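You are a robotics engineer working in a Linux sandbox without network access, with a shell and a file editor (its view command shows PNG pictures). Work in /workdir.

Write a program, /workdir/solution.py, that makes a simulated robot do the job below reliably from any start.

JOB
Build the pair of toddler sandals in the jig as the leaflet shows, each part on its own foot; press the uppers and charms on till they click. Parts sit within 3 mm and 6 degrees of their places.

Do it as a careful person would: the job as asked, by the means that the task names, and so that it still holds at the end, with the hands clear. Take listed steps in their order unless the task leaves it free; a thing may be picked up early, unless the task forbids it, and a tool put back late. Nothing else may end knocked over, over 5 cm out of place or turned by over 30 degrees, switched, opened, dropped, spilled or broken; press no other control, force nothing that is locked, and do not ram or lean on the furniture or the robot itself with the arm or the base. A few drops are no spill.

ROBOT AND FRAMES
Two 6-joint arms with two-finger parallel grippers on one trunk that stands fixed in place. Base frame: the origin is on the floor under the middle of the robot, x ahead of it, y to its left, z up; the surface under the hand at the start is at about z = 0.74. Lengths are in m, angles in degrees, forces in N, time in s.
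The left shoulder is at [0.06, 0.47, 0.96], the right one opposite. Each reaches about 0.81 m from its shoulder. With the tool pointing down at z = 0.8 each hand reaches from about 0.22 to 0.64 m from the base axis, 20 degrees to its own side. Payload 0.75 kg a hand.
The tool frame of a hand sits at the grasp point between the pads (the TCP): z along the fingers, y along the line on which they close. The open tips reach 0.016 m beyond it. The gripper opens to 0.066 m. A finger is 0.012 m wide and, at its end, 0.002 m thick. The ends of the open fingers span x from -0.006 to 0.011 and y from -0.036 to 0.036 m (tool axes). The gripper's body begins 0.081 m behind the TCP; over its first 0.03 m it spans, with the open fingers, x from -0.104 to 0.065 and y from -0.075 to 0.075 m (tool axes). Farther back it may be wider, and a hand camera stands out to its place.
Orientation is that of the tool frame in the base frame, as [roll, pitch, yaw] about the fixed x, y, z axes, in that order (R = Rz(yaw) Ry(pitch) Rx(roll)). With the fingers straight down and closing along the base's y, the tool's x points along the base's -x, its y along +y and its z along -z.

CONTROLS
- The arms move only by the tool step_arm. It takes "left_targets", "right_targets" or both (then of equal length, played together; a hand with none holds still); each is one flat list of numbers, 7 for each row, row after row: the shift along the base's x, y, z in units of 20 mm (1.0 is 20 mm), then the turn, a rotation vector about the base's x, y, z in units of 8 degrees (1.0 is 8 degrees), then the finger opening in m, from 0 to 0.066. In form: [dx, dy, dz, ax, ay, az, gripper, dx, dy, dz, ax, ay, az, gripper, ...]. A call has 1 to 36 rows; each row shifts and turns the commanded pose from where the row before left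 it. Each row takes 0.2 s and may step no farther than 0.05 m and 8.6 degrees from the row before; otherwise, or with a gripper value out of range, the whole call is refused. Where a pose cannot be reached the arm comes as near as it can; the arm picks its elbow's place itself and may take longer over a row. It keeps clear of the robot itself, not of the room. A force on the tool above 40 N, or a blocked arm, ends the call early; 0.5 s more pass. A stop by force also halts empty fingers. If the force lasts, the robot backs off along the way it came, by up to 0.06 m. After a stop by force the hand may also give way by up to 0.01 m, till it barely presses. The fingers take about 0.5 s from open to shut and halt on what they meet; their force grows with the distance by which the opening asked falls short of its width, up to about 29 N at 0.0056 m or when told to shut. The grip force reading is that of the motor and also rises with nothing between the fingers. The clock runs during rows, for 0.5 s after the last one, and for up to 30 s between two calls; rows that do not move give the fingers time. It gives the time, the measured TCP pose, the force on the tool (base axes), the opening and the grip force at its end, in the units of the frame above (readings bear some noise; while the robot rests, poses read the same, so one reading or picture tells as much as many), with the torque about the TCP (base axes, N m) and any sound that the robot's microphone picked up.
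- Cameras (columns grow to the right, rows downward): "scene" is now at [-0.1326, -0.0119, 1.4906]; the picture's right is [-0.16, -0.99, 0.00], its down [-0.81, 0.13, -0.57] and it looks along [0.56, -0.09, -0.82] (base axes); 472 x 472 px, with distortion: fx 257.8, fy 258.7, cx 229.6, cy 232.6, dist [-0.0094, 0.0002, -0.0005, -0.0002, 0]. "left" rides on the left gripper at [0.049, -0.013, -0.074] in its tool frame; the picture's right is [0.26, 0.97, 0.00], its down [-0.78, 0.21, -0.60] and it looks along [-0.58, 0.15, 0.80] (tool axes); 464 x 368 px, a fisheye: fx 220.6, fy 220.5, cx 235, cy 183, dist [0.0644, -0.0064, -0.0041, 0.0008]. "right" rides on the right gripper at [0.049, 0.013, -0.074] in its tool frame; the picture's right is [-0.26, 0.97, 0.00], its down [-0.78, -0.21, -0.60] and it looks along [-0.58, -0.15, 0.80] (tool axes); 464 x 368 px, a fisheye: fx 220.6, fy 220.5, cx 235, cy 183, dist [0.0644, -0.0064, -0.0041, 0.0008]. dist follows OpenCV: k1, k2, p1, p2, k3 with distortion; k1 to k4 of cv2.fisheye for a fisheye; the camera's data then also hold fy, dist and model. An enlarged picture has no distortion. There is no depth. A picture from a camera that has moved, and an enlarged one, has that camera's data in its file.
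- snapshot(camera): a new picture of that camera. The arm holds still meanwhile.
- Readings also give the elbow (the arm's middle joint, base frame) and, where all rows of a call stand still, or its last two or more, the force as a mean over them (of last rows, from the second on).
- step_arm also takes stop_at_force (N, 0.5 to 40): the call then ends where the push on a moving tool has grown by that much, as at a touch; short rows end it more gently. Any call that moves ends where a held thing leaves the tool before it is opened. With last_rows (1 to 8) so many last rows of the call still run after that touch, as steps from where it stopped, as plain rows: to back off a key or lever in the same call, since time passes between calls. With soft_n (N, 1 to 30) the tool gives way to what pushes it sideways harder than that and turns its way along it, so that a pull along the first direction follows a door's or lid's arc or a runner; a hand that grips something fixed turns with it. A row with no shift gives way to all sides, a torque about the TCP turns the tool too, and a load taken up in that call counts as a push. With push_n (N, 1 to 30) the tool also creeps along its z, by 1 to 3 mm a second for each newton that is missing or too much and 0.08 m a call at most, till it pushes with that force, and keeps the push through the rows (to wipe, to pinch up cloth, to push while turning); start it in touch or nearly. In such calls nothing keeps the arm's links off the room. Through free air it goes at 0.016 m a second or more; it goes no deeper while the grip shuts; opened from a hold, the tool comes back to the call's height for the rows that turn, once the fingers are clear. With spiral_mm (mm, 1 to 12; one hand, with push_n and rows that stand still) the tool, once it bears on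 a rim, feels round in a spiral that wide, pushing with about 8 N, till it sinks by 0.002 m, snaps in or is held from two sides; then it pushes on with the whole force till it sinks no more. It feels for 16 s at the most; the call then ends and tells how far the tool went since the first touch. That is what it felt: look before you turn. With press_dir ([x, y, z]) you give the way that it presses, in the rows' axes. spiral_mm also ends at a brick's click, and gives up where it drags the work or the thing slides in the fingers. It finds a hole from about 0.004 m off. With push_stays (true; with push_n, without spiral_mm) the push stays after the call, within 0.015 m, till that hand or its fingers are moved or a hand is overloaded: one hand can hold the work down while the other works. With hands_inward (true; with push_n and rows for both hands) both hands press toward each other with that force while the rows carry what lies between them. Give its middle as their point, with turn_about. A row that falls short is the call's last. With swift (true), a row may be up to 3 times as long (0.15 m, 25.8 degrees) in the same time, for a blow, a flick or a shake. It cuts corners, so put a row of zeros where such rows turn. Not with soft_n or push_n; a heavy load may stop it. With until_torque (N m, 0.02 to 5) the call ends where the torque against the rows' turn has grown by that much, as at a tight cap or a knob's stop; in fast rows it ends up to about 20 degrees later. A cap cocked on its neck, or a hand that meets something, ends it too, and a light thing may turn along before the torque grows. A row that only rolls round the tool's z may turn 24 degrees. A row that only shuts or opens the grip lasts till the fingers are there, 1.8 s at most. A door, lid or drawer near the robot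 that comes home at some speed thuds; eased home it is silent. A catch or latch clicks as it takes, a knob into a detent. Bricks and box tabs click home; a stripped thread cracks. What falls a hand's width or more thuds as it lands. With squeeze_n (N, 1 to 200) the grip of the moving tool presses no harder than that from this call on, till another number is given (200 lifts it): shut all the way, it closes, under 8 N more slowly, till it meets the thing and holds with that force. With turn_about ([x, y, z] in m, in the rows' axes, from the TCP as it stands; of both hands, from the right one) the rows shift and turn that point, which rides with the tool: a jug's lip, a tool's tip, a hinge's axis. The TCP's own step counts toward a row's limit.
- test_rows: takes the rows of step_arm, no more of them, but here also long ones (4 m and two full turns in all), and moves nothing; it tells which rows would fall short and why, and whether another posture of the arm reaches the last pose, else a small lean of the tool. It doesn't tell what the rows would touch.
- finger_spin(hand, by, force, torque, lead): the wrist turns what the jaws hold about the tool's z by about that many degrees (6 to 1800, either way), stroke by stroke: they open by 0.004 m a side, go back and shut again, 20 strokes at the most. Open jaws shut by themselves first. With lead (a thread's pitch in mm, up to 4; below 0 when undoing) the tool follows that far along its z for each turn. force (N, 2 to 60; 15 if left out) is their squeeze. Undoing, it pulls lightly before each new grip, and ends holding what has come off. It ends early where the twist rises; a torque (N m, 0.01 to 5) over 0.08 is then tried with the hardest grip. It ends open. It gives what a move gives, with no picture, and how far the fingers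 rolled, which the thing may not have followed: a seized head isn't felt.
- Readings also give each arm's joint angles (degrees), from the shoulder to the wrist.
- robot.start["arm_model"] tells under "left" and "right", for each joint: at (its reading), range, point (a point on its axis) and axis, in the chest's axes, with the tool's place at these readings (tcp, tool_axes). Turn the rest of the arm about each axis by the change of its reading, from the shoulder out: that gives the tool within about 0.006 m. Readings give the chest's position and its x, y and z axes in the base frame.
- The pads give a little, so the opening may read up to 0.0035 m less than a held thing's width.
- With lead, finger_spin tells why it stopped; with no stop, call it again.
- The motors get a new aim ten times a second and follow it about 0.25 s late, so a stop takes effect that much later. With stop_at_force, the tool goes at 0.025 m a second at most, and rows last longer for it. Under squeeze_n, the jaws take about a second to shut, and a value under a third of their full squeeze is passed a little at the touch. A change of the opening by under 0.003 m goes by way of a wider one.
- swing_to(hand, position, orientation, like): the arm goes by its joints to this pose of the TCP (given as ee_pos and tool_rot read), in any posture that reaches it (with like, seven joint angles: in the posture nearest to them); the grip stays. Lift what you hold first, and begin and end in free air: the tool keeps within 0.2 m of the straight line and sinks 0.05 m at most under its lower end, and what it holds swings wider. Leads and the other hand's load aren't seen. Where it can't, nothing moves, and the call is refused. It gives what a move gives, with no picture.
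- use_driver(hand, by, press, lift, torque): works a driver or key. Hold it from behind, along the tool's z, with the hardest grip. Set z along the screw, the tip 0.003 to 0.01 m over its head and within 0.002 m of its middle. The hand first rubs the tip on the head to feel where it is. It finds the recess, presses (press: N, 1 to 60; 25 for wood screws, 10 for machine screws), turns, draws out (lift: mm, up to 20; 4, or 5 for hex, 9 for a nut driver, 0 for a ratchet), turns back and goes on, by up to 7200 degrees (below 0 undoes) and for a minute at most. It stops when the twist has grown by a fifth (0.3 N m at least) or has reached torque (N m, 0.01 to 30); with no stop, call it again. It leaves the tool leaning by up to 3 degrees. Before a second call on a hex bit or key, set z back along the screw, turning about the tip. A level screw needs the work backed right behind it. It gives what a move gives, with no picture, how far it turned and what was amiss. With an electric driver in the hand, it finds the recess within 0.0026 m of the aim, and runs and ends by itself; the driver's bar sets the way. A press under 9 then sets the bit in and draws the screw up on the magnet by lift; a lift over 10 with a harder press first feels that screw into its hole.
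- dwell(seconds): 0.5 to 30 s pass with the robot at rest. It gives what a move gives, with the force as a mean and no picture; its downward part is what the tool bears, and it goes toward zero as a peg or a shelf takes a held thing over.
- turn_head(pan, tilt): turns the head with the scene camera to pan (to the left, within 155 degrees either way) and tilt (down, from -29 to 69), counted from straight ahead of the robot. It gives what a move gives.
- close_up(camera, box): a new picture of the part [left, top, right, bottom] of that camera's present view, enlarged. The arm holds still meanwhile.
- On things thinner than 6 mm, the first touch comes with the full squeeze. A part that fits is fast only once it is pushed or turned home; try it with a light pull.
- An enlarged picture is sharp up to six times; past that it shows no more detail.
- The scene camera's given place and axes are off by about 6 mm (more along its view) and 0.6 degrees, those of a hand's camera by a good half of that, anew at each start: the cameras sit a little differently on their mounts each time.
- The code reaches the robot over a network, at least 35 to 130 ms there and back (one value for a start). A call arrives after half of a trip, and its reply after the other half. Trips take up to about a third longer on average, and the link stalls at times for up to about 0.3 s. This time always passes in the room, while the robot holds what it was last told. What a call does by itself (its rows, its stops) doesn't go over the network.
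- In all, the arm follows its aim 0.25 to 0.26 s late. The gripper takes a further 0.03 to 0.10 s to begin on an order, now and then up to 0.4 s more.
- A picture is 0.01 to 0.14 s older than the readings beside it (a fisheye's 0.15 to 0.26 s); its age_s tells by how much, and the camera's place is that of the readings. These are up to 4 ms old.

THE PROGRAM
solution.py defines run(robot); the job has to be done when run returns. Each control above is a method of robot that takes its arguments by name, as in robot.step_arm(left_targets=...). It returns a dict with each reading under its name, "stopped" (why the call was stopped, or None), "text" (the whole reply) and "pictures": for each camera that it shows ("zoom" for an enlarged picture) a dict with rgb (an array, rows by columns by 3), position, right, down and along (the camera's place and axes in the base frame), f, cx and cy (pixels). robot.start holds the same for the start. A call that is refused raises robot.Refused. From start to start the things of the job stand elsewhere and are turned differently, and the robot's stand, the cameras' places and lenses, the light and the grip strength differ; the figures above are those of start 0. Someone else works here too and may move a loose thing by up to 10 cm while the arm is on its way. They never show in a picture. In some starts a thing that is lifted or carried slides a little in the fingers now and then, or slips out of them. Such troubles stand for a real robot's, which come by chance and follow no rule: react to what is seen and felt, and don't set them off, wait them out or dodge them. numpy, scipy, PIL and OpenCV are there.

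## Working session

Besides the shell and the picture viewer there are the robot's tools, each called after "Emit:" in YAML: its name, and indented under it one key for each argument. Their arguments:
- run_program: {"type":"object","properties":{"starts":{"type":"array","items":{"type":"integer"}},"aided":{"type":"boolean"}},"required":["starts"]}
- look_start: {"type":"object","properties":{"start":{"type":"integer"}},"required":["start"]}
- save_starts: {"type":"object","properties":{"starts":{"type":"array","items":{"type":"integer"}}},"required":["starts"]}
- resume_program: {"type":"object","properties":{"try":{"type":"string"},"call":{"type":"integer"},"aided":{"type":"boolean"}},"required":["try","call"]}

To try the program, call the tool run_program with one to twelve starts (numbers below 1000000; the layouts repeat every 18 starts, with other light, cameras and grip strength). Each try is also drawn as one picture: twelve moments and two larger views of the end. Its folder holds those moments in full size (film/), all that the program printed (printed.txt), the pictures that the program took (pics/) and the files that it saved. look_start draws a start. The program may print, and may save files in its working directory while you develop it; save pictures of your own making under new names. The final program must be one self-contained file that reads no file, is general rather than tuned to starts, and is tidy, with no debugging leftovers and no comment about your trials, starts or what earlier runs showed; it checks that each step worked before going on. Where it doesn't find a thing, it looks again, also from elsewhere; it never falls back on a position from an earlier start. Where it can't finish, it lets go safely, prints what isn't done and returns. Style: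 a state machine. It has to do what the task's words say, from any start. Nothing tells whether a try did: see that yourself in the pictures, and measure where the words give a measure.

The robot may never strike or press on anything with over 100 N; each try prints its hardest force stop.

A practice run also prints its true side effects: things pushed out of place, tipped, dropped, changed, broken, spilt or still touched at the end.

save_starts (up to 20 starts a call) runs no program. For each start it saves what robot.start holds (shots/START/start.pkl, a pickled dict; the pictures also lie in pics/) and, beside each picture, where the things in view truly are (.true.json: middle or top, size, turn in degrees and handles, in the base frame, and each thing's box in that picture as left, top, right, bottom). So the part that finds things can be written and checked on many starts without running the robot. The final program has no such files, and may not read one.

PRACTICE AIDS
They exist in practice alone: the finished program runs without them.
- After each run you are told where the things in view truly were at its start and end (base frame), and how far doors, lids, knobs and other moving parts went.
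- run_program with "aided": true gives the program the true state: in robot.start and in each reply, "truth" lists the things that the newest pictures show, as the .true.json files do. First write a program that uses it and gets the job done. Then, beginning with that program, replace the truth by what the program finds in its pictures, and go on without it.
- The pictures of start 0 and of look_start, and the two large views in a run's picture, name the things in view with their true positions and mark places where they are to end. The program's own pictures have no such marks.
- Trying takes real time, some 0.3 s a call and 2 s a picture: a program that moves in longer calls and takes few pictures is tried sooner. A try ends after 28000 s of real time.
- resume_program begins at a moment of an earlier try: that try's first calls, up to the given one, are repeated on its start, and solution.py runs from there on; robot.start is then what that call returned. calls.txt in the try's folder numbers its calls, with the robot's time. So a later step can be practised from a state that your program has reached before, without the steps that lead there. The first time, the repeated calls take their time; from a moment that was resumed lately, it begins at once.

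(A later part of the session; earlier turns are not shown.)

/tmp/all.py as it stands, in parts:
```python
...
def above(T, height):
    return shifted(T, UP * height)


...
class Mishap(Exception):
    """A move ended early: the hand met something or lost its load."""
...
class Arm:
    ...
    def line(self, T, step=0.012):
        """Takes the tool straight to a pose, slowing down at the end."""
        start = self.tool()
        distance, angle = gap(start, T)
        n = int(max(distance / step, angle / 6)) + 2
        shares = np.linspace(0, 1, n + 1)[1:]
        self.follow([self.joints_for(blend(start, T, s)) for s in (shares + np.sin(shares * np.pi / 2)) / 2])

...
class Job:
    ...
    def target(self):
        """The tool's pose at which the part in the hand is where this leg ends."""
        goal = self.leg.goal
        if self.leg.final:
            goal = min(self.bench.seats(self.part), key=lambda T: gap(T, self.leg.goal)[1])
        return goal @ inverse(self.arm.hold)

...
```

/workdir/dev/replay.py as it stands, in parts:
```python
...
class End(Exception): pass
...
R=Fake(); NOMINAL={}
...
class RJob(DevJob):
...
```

View /tmp/a.png

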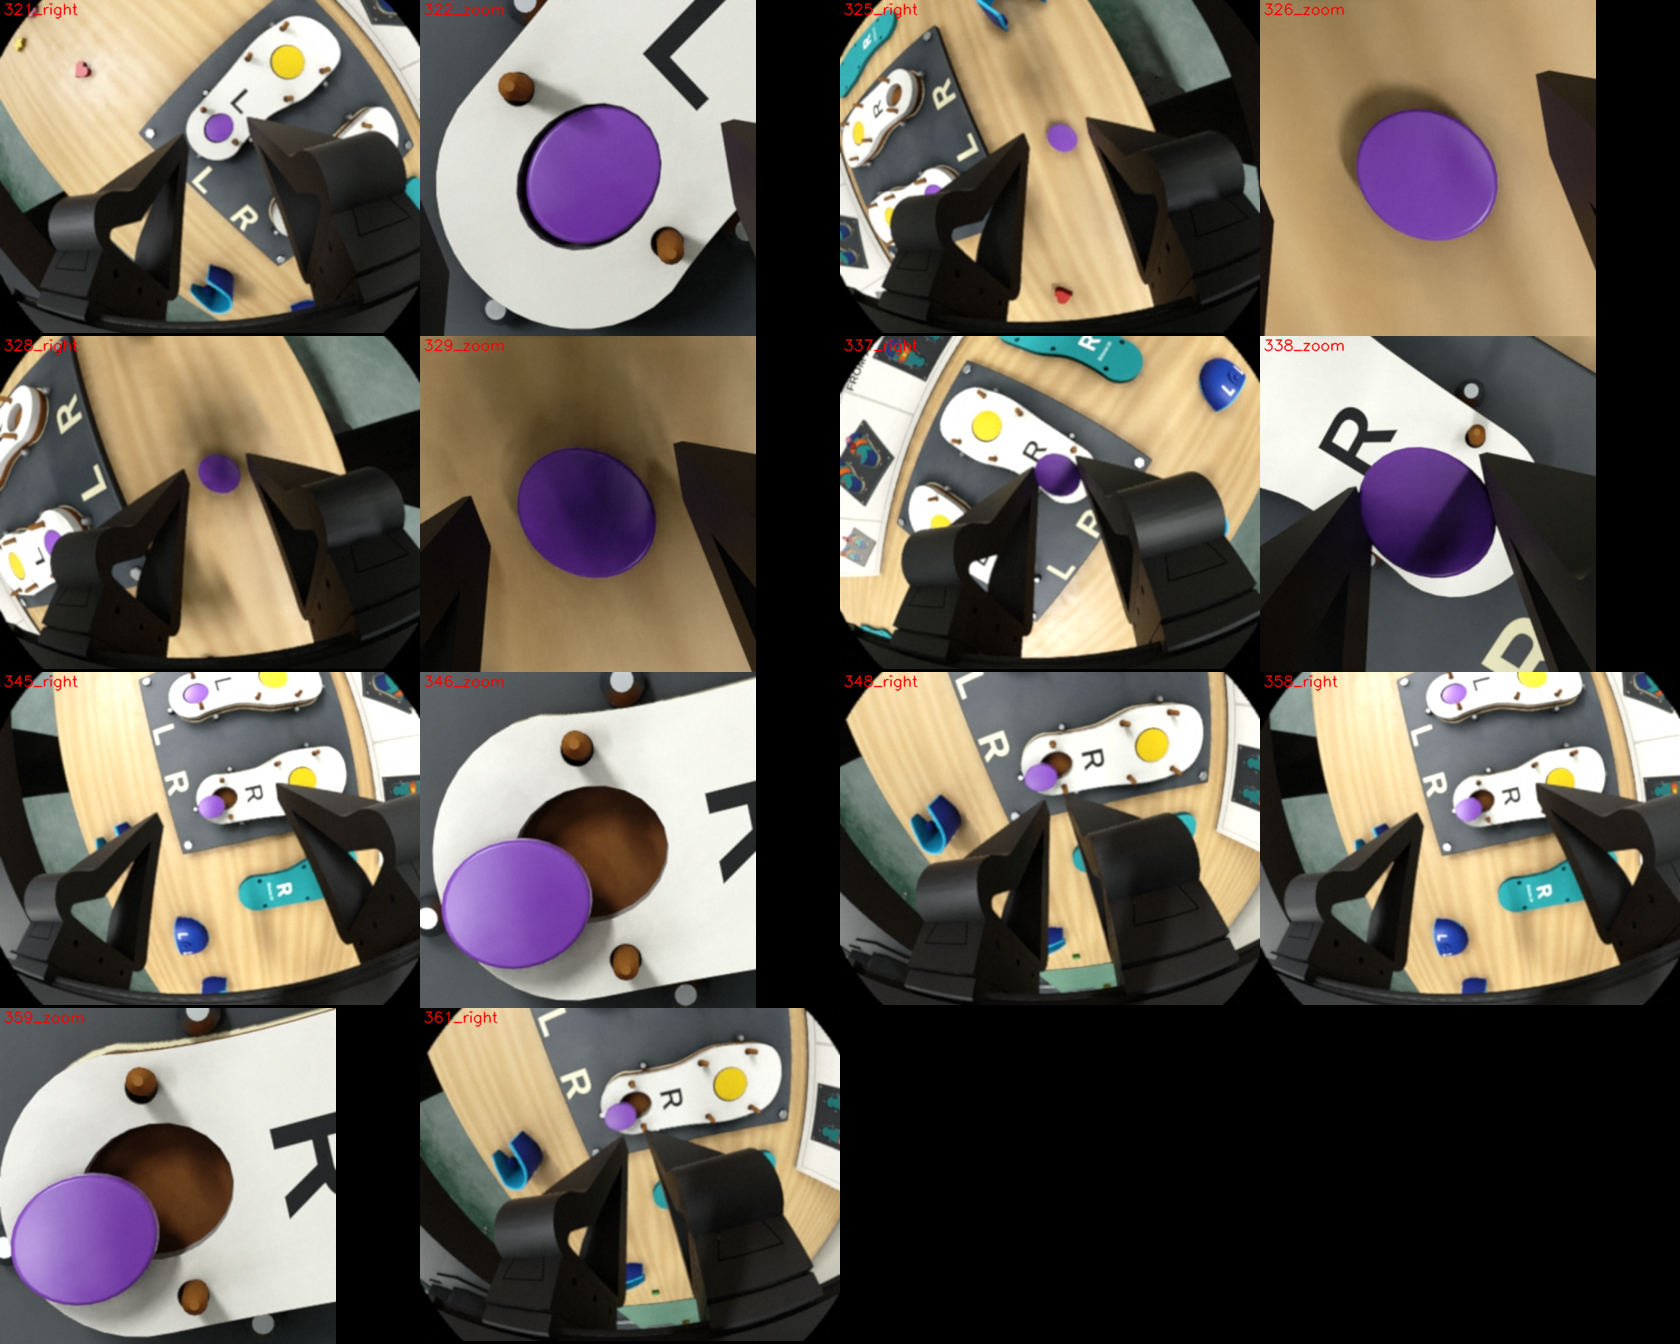

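```bash
cd /workdir; cat dev/lib.py | head -30; sed -n 1,150p src/80_plan.py; sed -n 300,414p src/80_plan.py; ls runs/039_start122/replay runs/039_start122/replay/states | tail -30
```

```text
import glob, json, pickle, sys, time
def _src(upto):
    txt=''.join(open(f).read() for f in sorted(glob.glob('/workdir/src/[0-9]*.py')) if int(f.split('/')[-1][:2])<=upto)
    return txt.replace('#PARAMS',"S = {k: np.array(v, float) for k, v in json.load(open('/workdir/src/params.json')).items()}")
exec(compile(_src(99),'/tmp/all.py','exec')); open('/tmp/all.py','w').write(_src(99))
exec(open('/workdir/dev/data.py').read())
np.set_printoptions(precision=2,suppress=True,linewidth=200)
def overlay(pic,eye,bodies,scale=2,spacing=3,crop=None,found=True):
    im=cv2.resize(pic.raw,None,fx=scale,fy=scale,interpolation=cv2.INTER_CUBIC)
    e=Edges(pic,eye,bodies,spacing)
    if len(e.owner):
        e.locate(eye,bodies); e.search(2.5); m=e.misses()
        for p,w,d in zip(e.pixel,e.weight,m):
            c=(0,255,0) if (w>0.15 and abs(d)<1.2) else (255,0,255)
            cv2.circle(im,tuple(int(round(v*8)) for v in (p+0.5)*scale-0.5),6,c,-1,cv2.LINE_AA,3)
        if crop:
            sel=e.pixel if crop is True else e.pixel[e.owner==crop-1]
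            c=(sel.min(0)+sel.max(0))/2; h=np.ptp(sel,axis=0).max()/2+10
            a=np.maximum((c-h)*scale,0).astype(int); b=((c+h)*scale).astype(int); im=im[a[1]:b[1],a[0]:b[0]]
    return im
def sheet(ims,out,cols=3,size=500,labels=None):
    rows=(len(ims)+cols-1)//cols; hh=min(size,max(int(size*im.shape[0]/im.shape[1]) for im in ims)); W=np.zeros((rows*hh,cols*size,3),np.uint8)
    for k,im in enumerate(ims):
        s=min(size/im.shape[1],hh/im.shape[0]); im=cv2.resize(im,None,fx=s,fy=s,interpolation=cv2.INTER_AREA if s<1 else cv2.INTER_CUBIC)[:hh,:size].copy()
        if labels: cv2.putText(im,str(labels[k]),(3,14),0,0.45,(255,0,0),1,cv2.LINE_AA)
        W[(k//cols)*hh:(k//cols)*hh+im.shape[0],(k%cols)*size:(k%cols)*size+im.shape[1]]=im
    cv2.imwrite(out,W[...,::-1])
TNAME={'outsole':'outsole','midsole':'midsole','footbed':'footbed','toe cap':'toe cap','instep strap':'strap','heel cup':'heel cup'}
_M={}
def mesh_of(kind,foot='L',fresh=False):


# ---------------------------------------------------------------- room for the hand

def box_points(x, y, z, spacing):
    """Points (m) on the faces of a box given in mm."""
    grid = np.stack(np.meshgrid(*[np.linspace(a, b, int((b - a) / spacing) + 2) for a, b in (x, y, z)], indexing='ij'), -1)
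    outer = np.ones(grid.shape[:3], bool)
    outer[1:-1, 1:-1, 1:-1] = False
    return grid[outer] * MM


# the gripper's rail, camera, bracket and wrist in the tool's axes
HAND_BODY = np.concatenate([box_points((-24, 22), (-75, 75), (-111, -80), 10), box_points((20, 66), (-32, 32), (-100, -60), 10),
                            box_points((-104, -24), (-30, 30), (-150, -106), 10), box_points((-35, 35), (-35, 35), (-235, -111), 20)])


def finger_points():
    """Points on the edges of one shut finger, closest at its tip."""
    sections = finger_sections(0)[0]
    back = np.r_[0:14:1.5, 14:40:2.5, 40:97:5]
    rings = np.array([[np.interp(back, sections[0, 0, 2] - sections[:, 0, 2], sections[:, k, i]) for i in range(3)] for k in range(4)])
    return np.concatenate([subdivide(corners, 6) for corners in rings.transpose(2, 0, 1)]) * MM


FINGER = finger_points()


def fingers_at(opening):
    one = FINGER + (0, opening / 2, 0)
    return np.r_[one, one * (1, -1, 1)]


class Terrain:
    """The height of everything round the table, in cells of a millimetre, also grown by some margins."""

    CORNER, CELLS = np.array([-0.1, -1.0]), (1200, 2000)
    MARGINS = (1, 2, 3, 5)

    def __init__(self, bench, without=()):
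        height = np.full(self.CELLS, TABLE, np.float32)
        for part in bench.known():
            if part not in without:
                points = apply(part.T, part.mesh.cloud(0.7 * MM)[0])
                np.maximum.at(height, self.cells(points), points[:, 2])
        for outline, top in bench.furniture():
            cv2.fillConvexPoly(height, np.array(self.cells(outline)[::-1], np.int32).T.copy(), top)
        self.height = {r: cv2.dilate(height, cv2.getStructuringElement(cv2.MORPH_ELLIPSE, (2 * r + 1,) * 2)) for r in self.MARGINS}
        self.height[12] = cv2.dilate(height, np.ones((21, 21), np.uint8))

    def cells(self, points):
        index = np.clip(((points[..., :2] - self.CORNER) / MM).astype(int), 0, np.subtract(self.CELLS, 1))
        return index[..., 0], index[..., 1]

    def under(self, points, margin=1):
        return self.height[margin][self.cells(points)]

    def headroom(self, points, margin):
        return (points[..., 2] - self.under(points, margin)).min(-1)

    def finger_room(self, tool, opening):
        """The margin (mm) that the fingers keep at a pose and on their way straight down to it."""
        points = apply(tool, fingers_at(opening))
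        return max([0] + [r for r in self.MARGINS if self.headroom(points, r) > 0.3 * MM])

    def body_room(self, side, tool):
        """How far the gripper's body and the forearm stay above things."""
        q = joints_at(side, tool)
        elbow = SHOULDER * (1, side, 1) + UPPER_ARM * (turn('z', -side * q[0]) @ turn('y', q[1] + CRANK))[:, 2]
        axis = np.linspace(tool[:3, 3] - HAND * tool[:3, 2], elbow, 12)[:-3]
        forearm = (axis[:, None] + ring(oval((0, 0), 0.04, n=8), -0.035)).reshape(-1, 3)
        return self.headroom(np.r_[apply(tool, HAND_BODY), forearm], 12)


# ---------------------------------------------------------------- grasps

LEANS = (-30, -15, 0, 12, 22, 30, 36, 42)  # of the tool about its closing line; above zero the camera gets overhead
LOWEST = np.array([-168, -90, 27, -150, 14, -170])
HIGHEST = np.array([168, 67, 150, 150, 118, 170])


def pinch(middle, angle, lean, tip):
    """The tool's pose with its fingertips either side of a point, closing in some direction, their ends at a height."""
    R = turn('z', angle - 90) @ turn('y', 180 + lean)
    points = FINGER @ R.T
    points = points[points[:, 2] < points[:, 2].min() + 0.004]
    touch = points.mean(0) - R[:, 1] * (points.mean(0) @ R[:, 1])
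    return pose((middle[0] - touch[0], middle[1] - touch[1], tip - points[:, 2].min()), R)


class Grasp:
    """The tool's pose in a part's axes, and the part's width between the fingers."""

    def __init__(self, T, width, cost=0.0):
        self.T, self.width, self.cost = T, width, cost

    def fouls(self, mesh):
        """Tells whether the fingers would meet the part anywhere but near their tips."""
        x, y, z = (apply(inverse(self.T), mesh.cloud(1.5 * MM)[0]) / MM).T
        sections = np.reshape(S['finger'], (-1, 5))[::-1]
        back, front, inner, outer = (np.interp(z, sections[:, 0], column) for column in sections.T[1:])
        out = np.abs(y) - self.width / MM / 2
        return ((z < 16.5) & (x > back - 1) & (x < front + 1) & (out > inner + 0.8 - np.clip(4 - z, 0, 15) / 10) & (out < outer + 6)).any()


def span(points, through, angle, low, high):
    """The middle and the width of what two fingertips meet of some points along a line, between two heights."""
    R = turn('z', angle)[:2, :2]
    along, aside = ((points[:, :2] - through) @ R).T
    along = along[(np.abs(aside) < 0.005) & (points[:, 2] > low) & (points[:, 2] < high)]
    if not len(along):
        return through, 0.0
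    return through + R[:, 0] * (along.max() + along.min()) / 2, along.max() - along.min()


def grip_lines(kind):
    """Lines along which the fingers may close: a point (mm), a direction, the tips' height (mm) and a cost."""
    if kind in SOLES:  # a sole tends to slide in the grip towards its waist
        return [(-2, -27, 2, 1.5, 0), (-2, -23, 2, 1.5, 0.5), (-2, -19, 2, 1.5, 1.5), (-2, -37, 2, 1.5, 1.5), (-2, -58, 0, 1.5, 4)]
    if kind in CUSHIONS:  # near its long axis an oval tends to turn in the grip
        return [(0, 0, angle, 3.3, 0.6 * abs(np.sin(np.radians(angle)))) for angle in range(0, 180, 15)]
    if kind in UPPERS:
        return [{'toe cap': (0, -3.45, 3, 2, 0), 'heel cup': (0, -2, 0, 6, 0), 'strap': (1.15, -0.35, -4, 2, 0)}[kind]]
    # a charm lies stillest between the fingers where it is narrowest
    mesh = mesh_for(kind, 'L')
    middle = mesh.middle[:2] * (kind == 'heart')
    angles = np.arange(0, 180, 6)
    widths = np.array([span(mesh.cloud(0.7 * MM)[0], middle, angle, 0, 1)[1] for angle in angles])
    return [(*(middle / MM), angle, 1.5, 1.5 * (width - widths.min()) / MM) for angle, width in zip(angles, widths)]


@lru_cache(maxsize=None)
def grasps_for(kind, foot):
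    """An upper may also be taken with one finger higher than the other, which gives the arm more reach."""
    mesh, mirror = mesh_for(kind, foot), 1 if foot == 'L' else -1
    grasps, leans = [], (22, 28, 34) if kind in CUSHIONS else LEANS
    for roll in (0, -9, 9) if kind in UPPERS else (0,):
        rolled = pose(R=turn('y', roll))
        points = apply(rolled, mesh.cloud(0.7 * MM)[0])
        for x, y, angle, tip, cost in grip_lines(kind):
            tip = (tip + 0.5 * abs(roll)) * MM
            middle, width = span(points, np.array([x * mirror, y]) * MM, angle * mirror, tip, tip + 6 * MM)
            grasps += [Grasp(inverse(rolled) @ pinch(middle, angle * mirror + about, lean, tip), width,
                             cost + 0.8 * abs(roll) + ((lean - 26) / 22) ** 2) for about in (0, 180) for lean in leans]
    return [grasp for grasp in grasps if grasp.width < WIDEST - 0.004 and not grasp.fouls(mesh)]


def strain(side, tools):
    """The cost of the arm's posture at some poses and just above them; infinite where it can't get there."""
    cost = 0

def lean_cost(lean):
    return abs(lean) / 40 + (max(abs(lean) - 36, 0) / 12) ** 2


def let_go_at(part, grasp, R):
    """The pose over the origin at which a part is let go in some turn with the hand clear of the table, and its fall from there."""
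    T = lying(part.mesh, (0, 0), R)
    fingers, body = (apply(T @ grasp.T, points)[:, 2].min() for points in (fingers_at(WIDEST), HAND_BODY))
    fall = max(0, TABLE + MM - fingers, TABLE + 0.013 - body)
    return above(T, fall), fall


def lies_in(part, grasp, most_tilt):
    """The poses at which a hand that closes level can let a part go so that it ends under some tilt, with costs; the best first."""
    lies = []
    for lean in SWINGS:
        R = turn('y', 180 + lean) @ grasp.T[:3, :3].T
        tilt, roll = tumble(*part.shape, R)
        if tilt < most_tilt and (tilt < tilt_of(R) + 3.5 or most_tilt > 180):  # what rolls the wrong way may roll on
            T, fall = let_go_at(part, grasp, R)
            if fall < 0.016:
                lies.append((tilt / 10 + roll / 0.004 + fall / 0.002 + tilt_of(R) / 10 + lean_cost(lean), T))
    return sorted(lies, key=lambda lie: lie[0])


def closing_lines(part):
    """The middle, direction, width and cost of lines along which the fingers can take a fallen part from outside."""
    cloud, mirror = part.mesh.cloud(0.7 * MM)[0], 1 if part.shape[1] == 'L' else -1
    for x, y, angle, tip, cost in grip_lines(part.kind)[::3 if part.small else 1]:
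        y -= 9 * (part.kind == 'heel cup')  # a finger could pass the end of its shorter side
        middle, width = span(cloud, np.array([x * mirror, y]) * MM, angle * mirror, tip * MM, (tip + 6) * MM)
        yield apply(part.T, np.r_[middle, (tip + 3) * MM]), part.T[:3, :3] @ turn('z', angle * mirror)[:, 0], width, cost / 2
    points = apply(part.T, cloud)
    height = (points[:, 2].min() + points[:, 2].max()) / 2
    for angle in range(0, 180, 10):
        middle, width = span(points, part.middle()[:2], angle, height - 4 * MM, height + 4 * MM)
        if width > max(5 * MM, 0.8 * span(points, part.middle()[:2], angle, 0, np.inf)[1]):
            yield np.r_[middle, height], turn('z', angle)[:, 0], width, 1 + width / 0.006


def grasp_round(part, middle, direction, lean):
    """The grasp along a closing line, clear of the floor and centred on all that gets between the pads."""
    points = apply(part.T, part.mesh.cloud(MM)[0])
    ahead = np.cross(direction, UP) / np.linalg.norm(direction[:2])
    tool = pose(middle, np.c_[ahead, direction, np.cross(ahead, direction)]) @ pinch((0, 0), 90, lean, -4 * MM)
    tool = above(tool, max(0, points[:, 2].min() + 1.5 * MM - apply(tool, fingers_at(min(2 * part.mesh.radius, WIDEST)))[:, 2].min()))
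    x, y, z = apply(inverse(tool), points).T
    y = y[(x > -0.005) & (x < 0.01) & (z > 0) & (z < 0.015)]
    return Grasp(inverse(part.T) @ tool @ pose((0, (y.max() + y.min()) / 2, 0)), np.ptp(y)) if len(y) else None


def plan_righting(bench, arms, part):
    """A leg that lays a fallen part on free table, turned as near upright as the hand can lean.

    Where no hand gets at it for that, the leg lays it down as it lies, but so that a hand does."""
    terrain, most_tilt, options = Terrain(bench, without=[part]), max(tilt_of(part.T) - 35, 20), []
    for (middle, direction, width, cost), sign, lean in product(closing_lines(part), (1, -1), SWINGS):
        grasp = abs(direction[2]) < 0.6 and grasp_round(part, middle, sign * direction, lean)
        if grasp and width - 0.003 < grasp.width < WIDEST - 0.003 and apply(part.T @ grasp.T, HAND_BODY)[:, 2].min() > TABLE + 0.012:
            tried = sum(gap(grasp.T, other.T)[1] < 20 for _, other in part.shunned)
            grasp.cost = cost + lean_cost(lean) + 2 * abs(direction[2]) + 2 * tried
            options.append((grasp, lies_in(part, grasp, most_tilt)))
    options = [(grasp, lies) for grasp, lies in options if not grasp.fouls(part.mesh)]
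    righting = sorted((option for option in options if option[1]), key=lambda option: option[0].cost + option[1][0][0])
    spots = open_spots(bench, terrain, part)

    def first_leg(options, then=None):
        for (grasp, lies), arm in product(options, arms):
            if np.isfinite(strain(arm.side, part.T @ grasp.T)):
                cost, wide = clearance_cost(terrain, arm, part.T @ grasp.T, grasp.width, 0)
                leg = np.isfinite(cost) and lay_down(terrain, arm, part, grasp, lies, spots, then)
                if leg:
                    leg.wide = wide
                    return leg
        return None

    leg = first_leg(righting)
    if leg is None and righting and part.toppled():
        unturned = [(grasp, [(0, let_go_at(part, grasp, part.T[:3, :3])[0])]) for grasp, _ in options]
        leg = first_leg(sorted(unturned, key=lambda option: option[0].cost), then=righting[0][0])
    return leg


def open_spots(bench, terrain, part):
    """Points on free table, each with a cost that is lower where a part has more room to tumble."""
    spots = np.unique(np.round(resting_places(bench, terrain, part)[:, :2] @ np.r_[part.mesh.middle, 1], 3), axis=0)
    round_it = ring(oval((0, 0), part.mesh.radius + 0.02, n=24), TABLE + MM) + ring(spots, 0)[:, None]
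    cramped = (terrain.under(round_it, 12) > TABLE + MM) | (depth_inside(bench.table, round_it[..., :2]) < 0.04)
    return list(zip(spots, 4 * cramped.mean(1)))


def lay_down(terrain, arm, part, grasp, lies, spots, then=None):
    """A leg that ends with a part in the best possible of some lies on one of some spots; also within reach of a grasp `then`."""
    ajar, outline = min(grasp.width + 0.02, WIDEST), part.mesh.cloud(4 * MM)[0]
    grasps = [grasp] + [then] * bool(then)
    for _, lie in lies if spots else ():
        goals = np.array([flat(*xy, 0, yaw) @ lie for xy, _ in spots for yaw in range(0, 360, 30)])
        cost = sum(strain(arm.side, goals @ g.T) for g in grasps) + np.repeat([cramped for _, cramped in spots], 12)
        for goal in goals[np.argsort(cost)[:min(60, np.isfinite(cost).sum())]]:
            if terrain.headroom(apply(goal, outline), 12) > -MM and all(
                    terrain.finger_room(tool, ajar) > 2 and terrain.body_room(arm.side, tool) > 0.008 and arm.reaches(tool)
                    for tool in (goal @ g.T for g in grasps)):
                leg = Leg(arm, grasp, WIDEST, ajar, goal, False)
                leg.route = ['righting', arm.hand, round(tilt_of(part.T)), round(tilt_of(goal)), goal[:2, 3], round(float(grasp.width), 4), 'leans', *(round(np.degrees(np.arcsin((T @ grasp.T)[2, 0]))) for T in (part.T, goal)), 'fall', round((apply(goal, part.mesh.vertices)[:, 2].min() - TABLE) / MM)]  #LOG
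                return leg
    return None


# ---------------------------------------------------------------- touches

TOUCHING = 0.01  # the opening at which the fingertips touch a thing
TWISTING = {'ball cushion': 0.016, 'heel cushion': 0.012}  # and that at which they turn a cushion in its hole


runs/039_start122/replay:
looks
moves.pkl
state0061.pkl
state0091.pkl
state0108.pkl
state0137.pkl
state0165.pkl
state0189.pkl
state0217.pkl
state0250.pkl
state0253.pkl
state0288.pkl
state0322.pkl
states

runs/039_start122/replay/states:
0078.pkl
0127.pkl
0152.pkl
0182.pkl
0205.pkl
0246.pkl
0284.pkl
0318.pkl
```

```bash
cd /workdir; cat > /tmp/r/pre.py <<'E'
_al=RJob.align
def _align(s):
    if R.calls==338:
        s.arm.line(above(s.target(),0.02)); s.arm.width=0; raise Mishap('replayed slip')
    return _al(s)
RJob.align=_align
_sc=RJob.scout
def _scout(s):
    if R.calls>415: raise End('enough')
    return _sc(s)
RJob.scout=_scout
E
PRE="exec(open('/tmp/r/pre.py').read())" timeout 500 python3 dev/replay.py 039_start122 > /tmp/r/122.txt 2>&1; awk '/look#50/{f=1} f' /tmp/r/122.txt | grep -v "refresh\|trace\|settle" | cut -c1-230
```

```text
[338 0s 60r] look#50 right blur 2.5 d [-0.26  0.11  0.47  0.09  0.   -0.03] Ljig:0.82/414 Louts:0.81/27 Routs:0.79/38 Lmids:1.00/41 Rmids:0.95/424 Rball:0.83/24 Rfoot:0.61/82 Ltoe :1.00/43
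      held 0.92/157 moved [-0.52 -0.56  0.01 -0.    0.   -1.97] 
stopped: replayed slip
[346 0s 61r] look#51 right blur 2.6 d [ 0.12 -1.07  1.63 -0.47  0.   -0.26] Ljig:0.70/461 Louts:0.12/57 Routs:0.79/53 Lmids:0.93/123 Rmids:0.72/577 Lball:0.83/12 Rball:0.93/14 Lheel:0.56/18 Rfoot:0.80/85 Ltoe :0.93/46 Rheel:0.58/1
      focus 0.02/42 moved [-0.12  0.64  0.09 -0.63 -0.1   0.01] 
[346 0s 61r] INSPECT right heel cushion placed [0. 0. 0. 0. 0. 0.] 0.02 False 0
      sandal R 0.94 121 aside 0.9 proud 2.2 yaw 0.4
[346 0s 61r] overlap 0.33 0.29 [-0.92 -0.4  -0.  ] yaw -4.6 0.39 0.25455939462736316 
[348 0s 62r] look#52 right blur 2.7 d [-0.04  0.37 -0.23  0.03  0.08  0.04] Ljig:0.92/247 Routs:0.86/37 Rmids:0.92/225 Rball:0.78/27 Rheel:0.00/24 Rfoot:0.83/24 Rheel:0.78/78
[348 0s 62r] stroke [0 0 0] [-0.  0. -0.]
[348 0s 62r] stroked [0 0 0] [-0.  0. -0.] 0.0 0.0
[359 0s 64r] look#53 right blur 2.4 d [-0.16  0.97  1.04  0.1   0.16  0.  ] Ljig:0.61/426 Louts:0.09/76 Routs:0.54/87 Lmids:0.94/119 Rmids:0.79/622 Lball:1.00/12 Rball:0.29/14 Lheel:0.59/17 Rfoot:0.82/84 Ltoe :0.93/44 Rheel:0.71/1
      focus 0.02/64 moved [ 0.07  0.15  0.01 -0.13  0.06  0.04] 
[359 0s 64r] INSPECT right heel cushion placed [0. 0. 0. 0. 0. 0.] 0.02 False 0
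      sandal R 0.9 134 aside 2.7 proud 1.8 yaw 1.0
[359 0s 64r] overlap 0.35 0.29 [-0.96 -0.3  -0.  ] yaw -15.3 0.23 0.1943544230518022 
[361 0s 64r] look#54 right blur 2.6 d [-0.16  0.92 -0.76  0.17  0.18  0.06] Ljig:0.85/254 Routs:0.50/58 Rmids:0.87/222 Rball:0.85/26 Rheel:0.00/24 Rfoot:0.95/21 Rheel:0.78/80
[361 0s 64r] stroke [0 0 0] [-0.  0. -0.]
[361 0s 64r] stroked [0 0 0] [-0.  0. -0.] 0.0 22.920888698928167
[369 0s 66r] look#55 right blur 2.4 d [-1.05 -0.6   1.65 -0.28  0.29 -0.05] Ljig:0.62/442 Louts:0.18/60 Routs:0.81/53 Lmids:0.97/118 Rmids:0.75/648 Lball:0.92/12 Rball:0.50/14 Lheel:0.56/18 Rfoot:0.80/84 Ltoe :0.96/48 Rheel:0.70/2
      focus 0.00/160 moved [ 0.1  -0.12 -0.02  0.1   0.11 -0.13] 
[369 0s 66r] INSPECT right heel cushion placed [0. 0. 0. 0. 0. 0.] 0.0 False 0
      sandal R 0.87 132 aside 3.1 proud 1.8 yaw 1.1
[369 0s 66r] overlap 0.31 0.27 [-0.94 -0.35  0.  ] yaw -5.7 0.26 0.2824828343569073 
[372 0s 67r] look#56 right blur 2.6 d [ 0.03  0.35 -0.63  0.06  0.21  0.1 ] Ljig:0.85/254 Routs:0.46/56 Rmids:0.86/222 Rball:0.92/26 Rheel:0.00/23 Rfoot:0.91/22 Rheel:0.77/79
[372 0s 67r] stroke [0 0 0] [-0. -0. -0.]
[372 0s 67r] stroked [0 0 0] [-0. -0. -0.] 0.0 0.0
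[381 0s 68r] look#57 right blur 2.4 d [-1.07 -0.41  1.36 -0.29  0.31 -0.01] Ljig:0.61/436 Louts:0.12/69 Routs:0.70/63 Lmids:0.95/115 Rmids:0.78/670 Lball:0.92/12 Rball:0.50/14 Lheel:0.67/18 Rfoot:0.81/83 Ltoe :0.95/43 Rheel:0.56/1
      focus 0.02/46 moved [-0.29 -0.11  0.01  0.13 -0.3   0.38] 
[381 0s 68r] INSPECT right heel cushion placed [0. 0. 0. 0. 0. 0.] 0.02 False 0
      sandal R 0.88 127 aside 3.2 proud 1.9 yaw 1.1
[381 0s 68r] overlap 0.29 0.27 [-0.94 -0.35  0.  ] yaw -7.3 0.29 0.1329069727048801 
[381 0s 68r] SCOUT right heel cushion [ 0.46 -0.22  0.76] 1
[383 0s 69r] look#58 right blur 2.5 d [-0.7  -0.25  0.24 -0.12  0.15 -0.02] Ljig:0.80/269 Louts:0.18/68 Routs:0.50/16 Lmids:0.95/121 Rmids:0.90/145 Lball:0.92/13 Rball:0.85/13 Lheel:0.61/18 Rfoot:0.81/84 Ltoe :0.95/44 Rheel:0.65/1
[384 0s 69r] scouted [ 0.44 -0.23  0.74] (np.float64(0.28), 0.0, np.False_, 0, array([ 0.44, -0.23,  0.77])) 
      stack Louts[-0.1 -0.3  0.  -0.   0.   0.3] Routs[-0.  -0.7 -0.   0.  -0.   0.9] Lmids[ 0.  -1.2  0.   0.   0.   0.4] Rmids[ 0.4 -1.5  0.   0.  -0.   1.1]
[390 0s 70r] SEARCH missing ['right heel cushion']
[390 0s 70r] SCOUT right heel cushion [ 0.46 -0.23  0.74] 3
[392 0s 71r] look#59 right blur 1.3 d [ 0.16 -0.18 -0.   -0.01  0.01  0.01] Ljig:0.79/242 Louts:0.42/57 Routs:0.39/18 Lmids:0.94/78 Rmids:0.94/171 Rball:0.87/23 Lheel:0.46/13 Rfoot:0.79/86 Ltoe :0.93/46 Rheel:0.87/45
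[393 0s 71r] scouted [ 0.44 -0.23  0.74] (np.float64(0.27), 0.0, np.False_, 0, array([ 0.44, -0.23,  0.77])) 
[393 0s 71r] SCOUT right heel cushion [ 0.46 -0.23  0.74] 2
[395 0s 72r] look#60 right blur 1.2 d [ 0.03  0.13 -0.11 -0.   -0.01 -0.01] Ljig:0.80/246 Louts:0.46/57 Routs:0.60/20 Lmids:0.99/77 Rmids:0.95/173 Rball:0.87/23 Lheel:0.46/13 Rfoot:0.82/87 Ltoe :0.98/47 Rheel:0.78/41
[396 0s 72r] scouted [ 0.44 -0.23  0.74] (np.float64(0.27), 0.0, np.False_, 0, array([ 0.44, -0.23,  0.77])) 
[396 0s 72r] SCOUT right heel cushion [ 0.46 -0.22  0.76] 1
[398 0s 73r] look#61 right blur 1.2 d [-0.05 -0.01 -0.18 -0.01 -0.07 -0.02] Ljig:0.77/271 Louts:0.15/52 Routs:0.53/15 Lmids:0.97/120 Rmids:0.91/145 Lball:0.92/12 Rball:0.92/13 Lheel:0.59/17 Rfoot:0.76/85 Ltoe :0.96/45 Rheel:0.68/1
[399 0s 73r] scouted [ 0.44 -0.23  0.74] (np.float64(0.27), 0.0, np.False_, 0, array([ 0.44, -0.23,  0.77])) 
      stack Louts[-0.1 -0.3  0.  -0.   0.   0.3] Routs[-0.1 -0.7 -0.   0.  -0.   1. ] Lmids[ 0.1 -1.2  0.   0.   0.   0.4] Rmids[ 0.4 -1.5  0.   0.  -0.   1.1]
[404 0s 74r] SEARCH missing ['right heel cushion']
[404 0s 74r] SCOUT right heel cushion [ 0.46 -0.23  0.74] 3
[406 0s 74r] look#62 right blur 1.1 d [ 0.12  0.03  0.08 -0.    0.01  0.01] Ljig:0.75/248 Louts:0.46/54 Routs:0.42/19 Lmids:0.96/75 Rmids:0.93/170 Rball:0.83/23 Lheel:0.58/12 Rfoot:0.80/85 Ltoe :0.98/44 Rheel:0.80/44
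[407 0s 75r] scouted [ 0.44 -0.23  0.74] (np.float64(0.27), 0.0, np.False_, 0, array([ 0.44, -0.23,  0.77])) 
[407 0s 75r] SCOUT right heel cushion [ 0.46 -0.23  0.74] 2
[409 0s 75r] look#63 right blur 1.1 d [-0.04 -0.01  0.11 -0.   -0.03 -0.01] Ljig:0.78/246 Louts:0.47/53 Routs:0.41/17 Lmids:0.94/82 Rmids:0.92/169 Rball:0.87/23 Lheel:0.44/16 Rfoot:0.79/87 Ltoe :0.95/44 Rheel:0.70/40
[410 0s 76r] scouted [ 0.44 -0.23  0.74] (np.float64(0.27), 0.0, np.False_, 0, array([ 0.44, -0.23,  0.77])) 
[410 0s 76r] SCOUT right heel cushion [ 0.46 -0.22  0.76] 1
[413 0s 76r] look#64 right blur 1.1 d [-0.01  0.06 -0.14 -0.04 -0.02 -0.03] Ljig:0.80/266 Louts:0.18/51 Routs:0.57/14 Lmids:0.97/119 Rmids:0.88/145 Lball:0.91/11 Rball:0.87/15 Lheel:0.71/17 Rfoot:0.80/83 Ltoe :1.00/46 Rheel:0.67/1
[414 0s 77r] scouted [ 0.44 -0.23  0.74] (np.float64(0.28), 0.0, np.False_, 0, array([ 0.44, -0.23,  0.77])) 
      stack Louts[-0.2 -0.3  0.  -0.   0.   0.2] Routs[-0.2 -0.8 -0.   0.  -0.   1. ] Lmids[ 0.1 -1.3  0.   0.   0.   0.4] Rmids[ 0.3 -1.6  0.   0.  -0.   1.1]
[419 0s 78r] SEARCH missing ['right heel cushion']
END enough
```

```bash
cd /workdir; sed -n 95,316p src/40_vision.py; cat dev/data.py | head -30; ls runs/039_start122/replay/scouts
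```

```text
        scale = self._bent(np.minimum(np.arctan2(r, points[..., 2]), 1.5)) / r
        return self.centre + self.focal * points[..., :2] * scale[..., None]

    def rays(self, pixels):
        xy = (pixels - self.centre) / self.focal
        r = np.maximum(np.hypot(xy[..., 0], xy[..., 1]), 1e-12)
        table = np.linspace(0, 1.4, 2000)
        angle = np.interp(r, self._bent(table), table)
        return np.concatenate([xy * (np.sin(angle) / r)[..., None], np.cos(angle)[..., None]], -1)

    def shows(self, pixels, margin=3):
        inside = ((pixels > margin) & (pixels < self.size - 1 - margin)).all(-1)
        return inside & (np.linalg.norm(pixels - self.centre, axis=-1) < 1.12 * self.focal[0]) if self.fisheye else inside

    def sample(self, pixels):
        pixels = pixels.astype(np.float32)
        return cv2.remap(self.rgb, pixels[..., 0], pixels[..., 1], cv2.INTER_LINEAR, borderMode=cv2.BORDER_REPLICATE)


# ---------------------------------------------------------------- fitting meshes to pictures

class Body:
    """A mesh at a pose, in the room or (carried) in the frame that carries the camera.

    `doubt` tells how far a fit may move it; None holds it fixed. A mute body only hides others."""

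    def __init__(self, mesh, T, doubt=None, carried=False, mute=False):
        self.mesh, self.T, self.prior, self.doubt, self.carried, self.mute = mesh, T, T, doubt, carried, mute
        self.support, self.askew = 0.0, False
        self.seen = 0  #LOG

    def middle(self):
        return apply(self.T, self.mesh.middle)

    def in_camera(self, picture, eye):
        return inverse(picture.mount) @ (self.T if self.carried else inverse(eye) @ self.T)


def cast(rays, bodies, poses):
    """Distance, colour and body index of the first thing that each ray meets."""
    depth = np.full(len(rays), np.inf)
    colour, owner = np.zeros(len(rays), int), np.full(len(rays), -1)
    for k, (body, T) in enumerate(zip(bodies, poses)):
        mesh = body.mesh
        middle = apply(T, mesh.middle)
        near = np.flatnonzero(middle @ middle - (rays @ middle) ** 2 < mesh.radius ** 2)
        if not len(near):
            continue
        a, b, c = apply(T, mesh.vertices)[mesh.faces].transpose(1, 0, 2)
        sides = np.array([np.cross(a, b), np.cross(b, c), np.cross(c, a)])
        volume = np.einsum('ij,ij->i', sides[0], c)
        sides = (sides * np.sign(volume)[:, None]).transpose(0, 2, 1).astype(np.float32)
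        for chunk in np.array_split(near, 1 + len(near) * len(volume) // 400000):
            d = rays[chunk].astype(np.float32)
            u, v, w = d @ sides[0], d @ sides[1], d @ sides[2]
            i, j = np.nonzero(np.minimum(np.minimum(u, v), w) > 0)
            t = np.abs(volume[j]) / (u[i, j] + v[i, j] + w[i, j])
            order = np.argsort(-t)
            i, j, t = chunk[i[order]], j[order], t[order]
            nearer = t < depth[i]
            depth[i[nearer]], colour[i[nearer]], owner[i[nearer]] = t[nearer], mesh.colours[j[nearer]], k
    return depth, colour, owner


class Edges:
    """Points on the bodies' visible colour edges in one picture."""

    def __init__(self, picture, eye, bodies, spacing=4.0):
        poses = [body.in_camera(picture, eye) for body in bodies]
        found = [self._candidates(picture, k, body.mesh, T, spacing)
                 for k, (body, T) in enumerate(zip(bodies, poses)) if not body.mute]
        owner, local, point, pixel, normal = (np.concatenate(column) for column in zip(*found))
        rays = picture.rays(np.concatenate([pixel + k * normal for k in (0, -0.3, 0.3, -2, 2)]))
        depth, colour, hit = (a.reshape(5, -1) for a in cast(rays, bodies, poses))
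        keep = (depth[0] > np.linalg.norm(point, axis=1) - 0.4 * MM) & (colour[1] != colour[2])
        keep &= ~np.array([body.mute for body in bodies] + [False])[hit[1:3]].any(0)
        colour[1:3] *= colour[1:3] == colour[3:]  # the colour of a thin band is blurred away
        keep &= ((hit[1:3] == owner) & (colour[1:3] > 0)).any(0)
        rank = np.where((hit == owner) & (colour > 0), LOOKS[colour, 4], -9)
        swap = rank[2] > rank[1]
        self.picture, self.owner, self.local = picture, owner[keep], local[keep]
        self.normal = np.where(swap[:, None], -normal, normal)[keep]
        self.inside, self.outside = np.where(swap, colour[2], colour[1])[keep], np.where(swap, colour[1], colour[2])[keep]
        # glare, blur and errors in size swell each colour of a body by a common amount
        patches, self.patch = np.unique(self.owner * len(COLOURS) + self.inside, return_inverse=True)
        self.swell = np.zeros(len(patches))
        self.per_mm = picture.focal[0] * MM / np.linalg.norm(point[keep], axis=1)
        self.swell_firmness = 1 / (0.4 ** 2 + (0.15 * np.bincount(self.patch, self.per_mm) / np.bincount(self.patch)) ** 2)

    @staticmethod
    def _candidates(picture, k, mesh, T, spacing):
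        v = apply(T, mesh.vertices)
        a, b, c, d = mesh.edges.T
        plane = np.cross(v[a], v[b])
        drawn = (c < 0) | (np.einsum('ij,ij->i', plane, v[c]) * np.einsum('ij,ij->i', plane, v[d]) > 0)
        ends = mesh.edges[drawn & (v[a, 2] > 0.005) & (v[b, 2] > 0.005), :2]
        length = np.linalg.norm(picture.project(v[ends[:, 0]]) - picture.project(v[ends[:, 1]]), axis=1)
        run = np.r_[0, np.cumsum(np.minimum(length, 600))]
        at = np.arange(spacing / 2, run[-1], spacing)
        which = np.searchsorted(run, at) - 1
        ends, share = ends[which], ((at - run[which]) / np.diff(run)[which])[:, None]
        local = mesh.vertices[ends[:, 0]] * (1 - share) + mesh.vertices[ends[:, 1]] * share
        point = apply(T, local)
        pixel = picture.project(point)
        along = picture.project(point + 0.01 * (v[ends[:, 1]] - v[ends[:, 0]])) - pixel
        normal = along[:, ::-1] * (1, -1) / np.maximum(np.linalg.norm(along, axis=1, keepdims=True), 1e-12)
        keep = picture.shows(pixel)
        return [column[keep] for column in (np.full(len(at), k), local, point, pixel, normal)]

    def locate(self, eye, bodies):
        self.poses = np.array([body.in_camera(self.picture, eye) for body in bodies])[self.owner]
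        self.point = np.einsum('nij,nj->ni', self.poses[:, :3, :3], self.local) + self.poses[:, :3, 3]
        self.pixel = self.picture.project(self.point)

    def search(self, reach):
        """Looks across each edge for the step between its two colours."""
        pad = 4
        offsets = np.arange(-reach - pad / 2, reach + pad / 2 + 0.1, 0.5)
        line = self.pixel[:, None] + offsets[:, None] * self.normal[:, None]
        side = (self.normal[:, ::-1] * (1, -1))[:, None]
        rgb = sum(self.picture.sample(line + k * side) for k in (-0.8, 0, 0.8)) / 3
        hsv = cv2.cvtColor(rgb, cv2.COLOR_RGB2HSV)
        slope = np.linalg.norm(rgb[:, 2:] - rgb[:, :-2], axis=2)
        before, here, after = (slope[:, pad - 1 + k:len(offsets) - pad - 1 + k] for k in (-1, 0, 1))
        inner, outer = likeness(hsv, self.inside[:, None]), likeness(hsv, self.outside[:, None])
        n = here.shape[1]
        inner_here = np.maximum(inner[:, :n], inner[:, 2:n + 2])
        inner_there = np.minimum(inner[:, -n:], inner[:, -n - 2:-2])
        outer_there = np.maximum(outer[:, -n:], outer[:, -n - 2:-2])
        match = inner_here * (1 - 0.85 * inner_there) * (0.4 + 0.6 * outer_there)
        strength = np.minimum(here / 0.05, 1) * match * (here >= before) * (here > after)
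        offsets = offsets[pad:-pad]
        best = (strength * np.sqrt(here) * np.exp(-(offsets / reach) ** 2)).argmax(1)
        before, here, after, self.weight = (a[np.arange(len(best)), best] for a in (before, here, after, strength))
        fine = 0.25 * (after - before) / np.maximum(2 * here - before - after, 1e-9)
        self.found = self.pixel + (offsets[best] + np.clip(fine, -0.25, 0.25))[:, None] * self.normal

    def slide(self, span, step=2):
        """The shift in the picture that puts most edges on their colours."""
        pad = span + 8
        maps = self.picture.colour_maps(np.unique(self.inside), pad)
        layer = np.searchsorted(np.unique(self.inside), self.inside)[:, None]
        shifts = np.mgrid[-span:span + 1:step, -span:span + 1:step].reshape(2, -1).T
        score = 0
        for sign in (1, -1):
            x, y = np.round(self.pixel - sign * 2.5 * self.normal + pad).astype(int).T
            score = score + sign * maps[layer, y[:, None] + shifts[:, 1], x[:, None] + shifts[:, 0]].mean(0)
        best = (score * (1 - 0.15 * (shifts ** 2).sum(1) / max(span, 1) ** 2)).argmax()
        return shifts[best]

    def misses(self):
        return np.einsum('ij,ij->i', self.found - self.pixel, self.normal)

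    def in_place(self):
        return (self.weight > 0.15) & (np.abs(self.misses() - self.swell[self.patch]) < np.maximum(1.2, 0.3 * self.per_mm))

    def slopes(self):
        """Change of each edge's position in the picture with the point's place in the camera's axes."""
        moved = self.picture.project(self.point[:, None] + 1e-5 * np.eye(3))
        return np.einsum('nkj,nj->nk', moved - self.pixel[:, None], self.normal) / 1e-5


def fit(pictures, eye, doubt, bodies, reaches=(10, 6, 4, 2.5), spacing=4.0):
    """Moves the camera's carrier (`eye`) and the bodies till their edges lie on those in the pictures.

    Gives the eye's pose and its covariance. Each body is told which share of its edges was found in place (`support`)."""
    prior = eye
    variances = [np.eye(6) * 1e-14 if d is None else np.diag(d ** 2) if d.ndim == 1 else d
                 for d in [doubt] + [b.doubt for b in bodies]]
    doubts = np.sqrt(np.concatenate([np.diag(v) for v in variances]))
    firmness = block_diag(*[np.linalg.inv(v) for v in variances])
    in_room = np.array([not body.carried for body in bodies])
    for reach in reaches:
        sets = [Edges(picture, eye, bodies, spacing) for picture in pictures]
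        sets = [edges for edges in sets if len(edges.owner)]
        for edges in sets:
            edges.locate(eye, bodies)
            edges.search(reach)
        for scale in (reach / 2, reach / 4, reach / 6):
            offset = np.concatenate([untwist(inverse(prior) @ eye)] + [untwist(inverse(b.prior) @ b.T) for b in bodies])
            normal, pull = firmness.copy(), -firmness @ offset
            for edges in sets:
                miss, slope = edges.misses(), edges.slopes()
                rows = np.zeros((len(miss), len(bodies) + 1, 6))
                g = slope @ edges.picture.mount[:3, :3].T
                rows[:, 0] = -np.c_[g, np.cross(apply(edges.picture.mount, edges.point), g)] * in_room[edges.owner, None]
                g = np.einsum('ni,nij->nj', slope, edges.poses[:, :3, :3])
                rows[np.arange(len(miss)), edges.owner + 1] = np.c_[g, np.cross(edges.local, g)]
                rows = rows.reshape(len(miss), -1)
                patches = np.eye(len(edges.swell))[edges.patch]
                for _ in range(2):
                    weight = edges.weight / (1 + ((miss - edges.swell[edges.patch]) / scale) ** 2) / max(1.0, scale) ** 2
                    total = weight @ patches + edges.swell_firmness
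                    edges.swell = (weight * miss) @ patches / total
                shared = patches.T @ (rows * weight[:, None])
                normal += rows.T @ (rows * weight[:, None]) - shared.T @ (shared / total[:, None])
                pull += rows.T @ (miss * weight) - shared.T @ edges.swell
            covariance = np.linalg.inv(normal * np.outer(doubts, doubts)) * np.outer(doubts, doubts)
            steps = (covariance @ pull).reshape(-1, 6)
            eye = eye @ twist(steps[0])
            for body, step in zip(bodies, steps[1:]):
                body.T = body.T @ twist(step)
            for edges in sets:
                edges.locate(eye, bodies)
    for k, body in enumerate(bodies):
        good = [edges.in_place()[edges.owner == k] for edges in sets]
        good = np.concatenate(good + [np.zeros(0, bool)])
        body.support = good.mean() if len(good) else 0.0
        body.seen = len(good)  #LOG
    return eye, covariance[:6, :6]


def aim(picture, eye, bodies, span):
    """Turns the eye so that the bodies in the room fall roughly where the picture shows them."""
    edges = Edges(picture, eye, bodies, spacing=6.0)
    if len(edges.owner) < 8:
        return eye
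    edges.locate(eye, bodies)
    shift = edges.slide(span)
    middle = np.median(edges.pixel, axis=0)
    was, now = picture.rays(np.array([middle, middle + shift]))
    return eye @ picture.mount @ twist(np.r_[0, 0, 0, np.cross(now, was)]) @ inverse(picture.mount)
import json, glob, os, numpy as np, cv2
def load(png):
    c=json.load(open(png[:-4]+'.json')); c['rgb']=cv2.imread(png)[...,::-1].copy()
    for k in ('position','right','down','along'): c[k]=np.array(c[k],float)
    c['file']=png
    return c
def truth(start):
    seen={}
    for c in ['scene','left','right']:
        for t in json.load(open(f'/workdir/shots/{start}/pics/000_{c}.true.json'))['things']:
            seen[(t['name'],tuple(t['centre']))]=t
    return list(seen.values())
001.pkl
002.pkl
003.pkl
004.pkl
005.pkl
006.pkl
007.pkl
```

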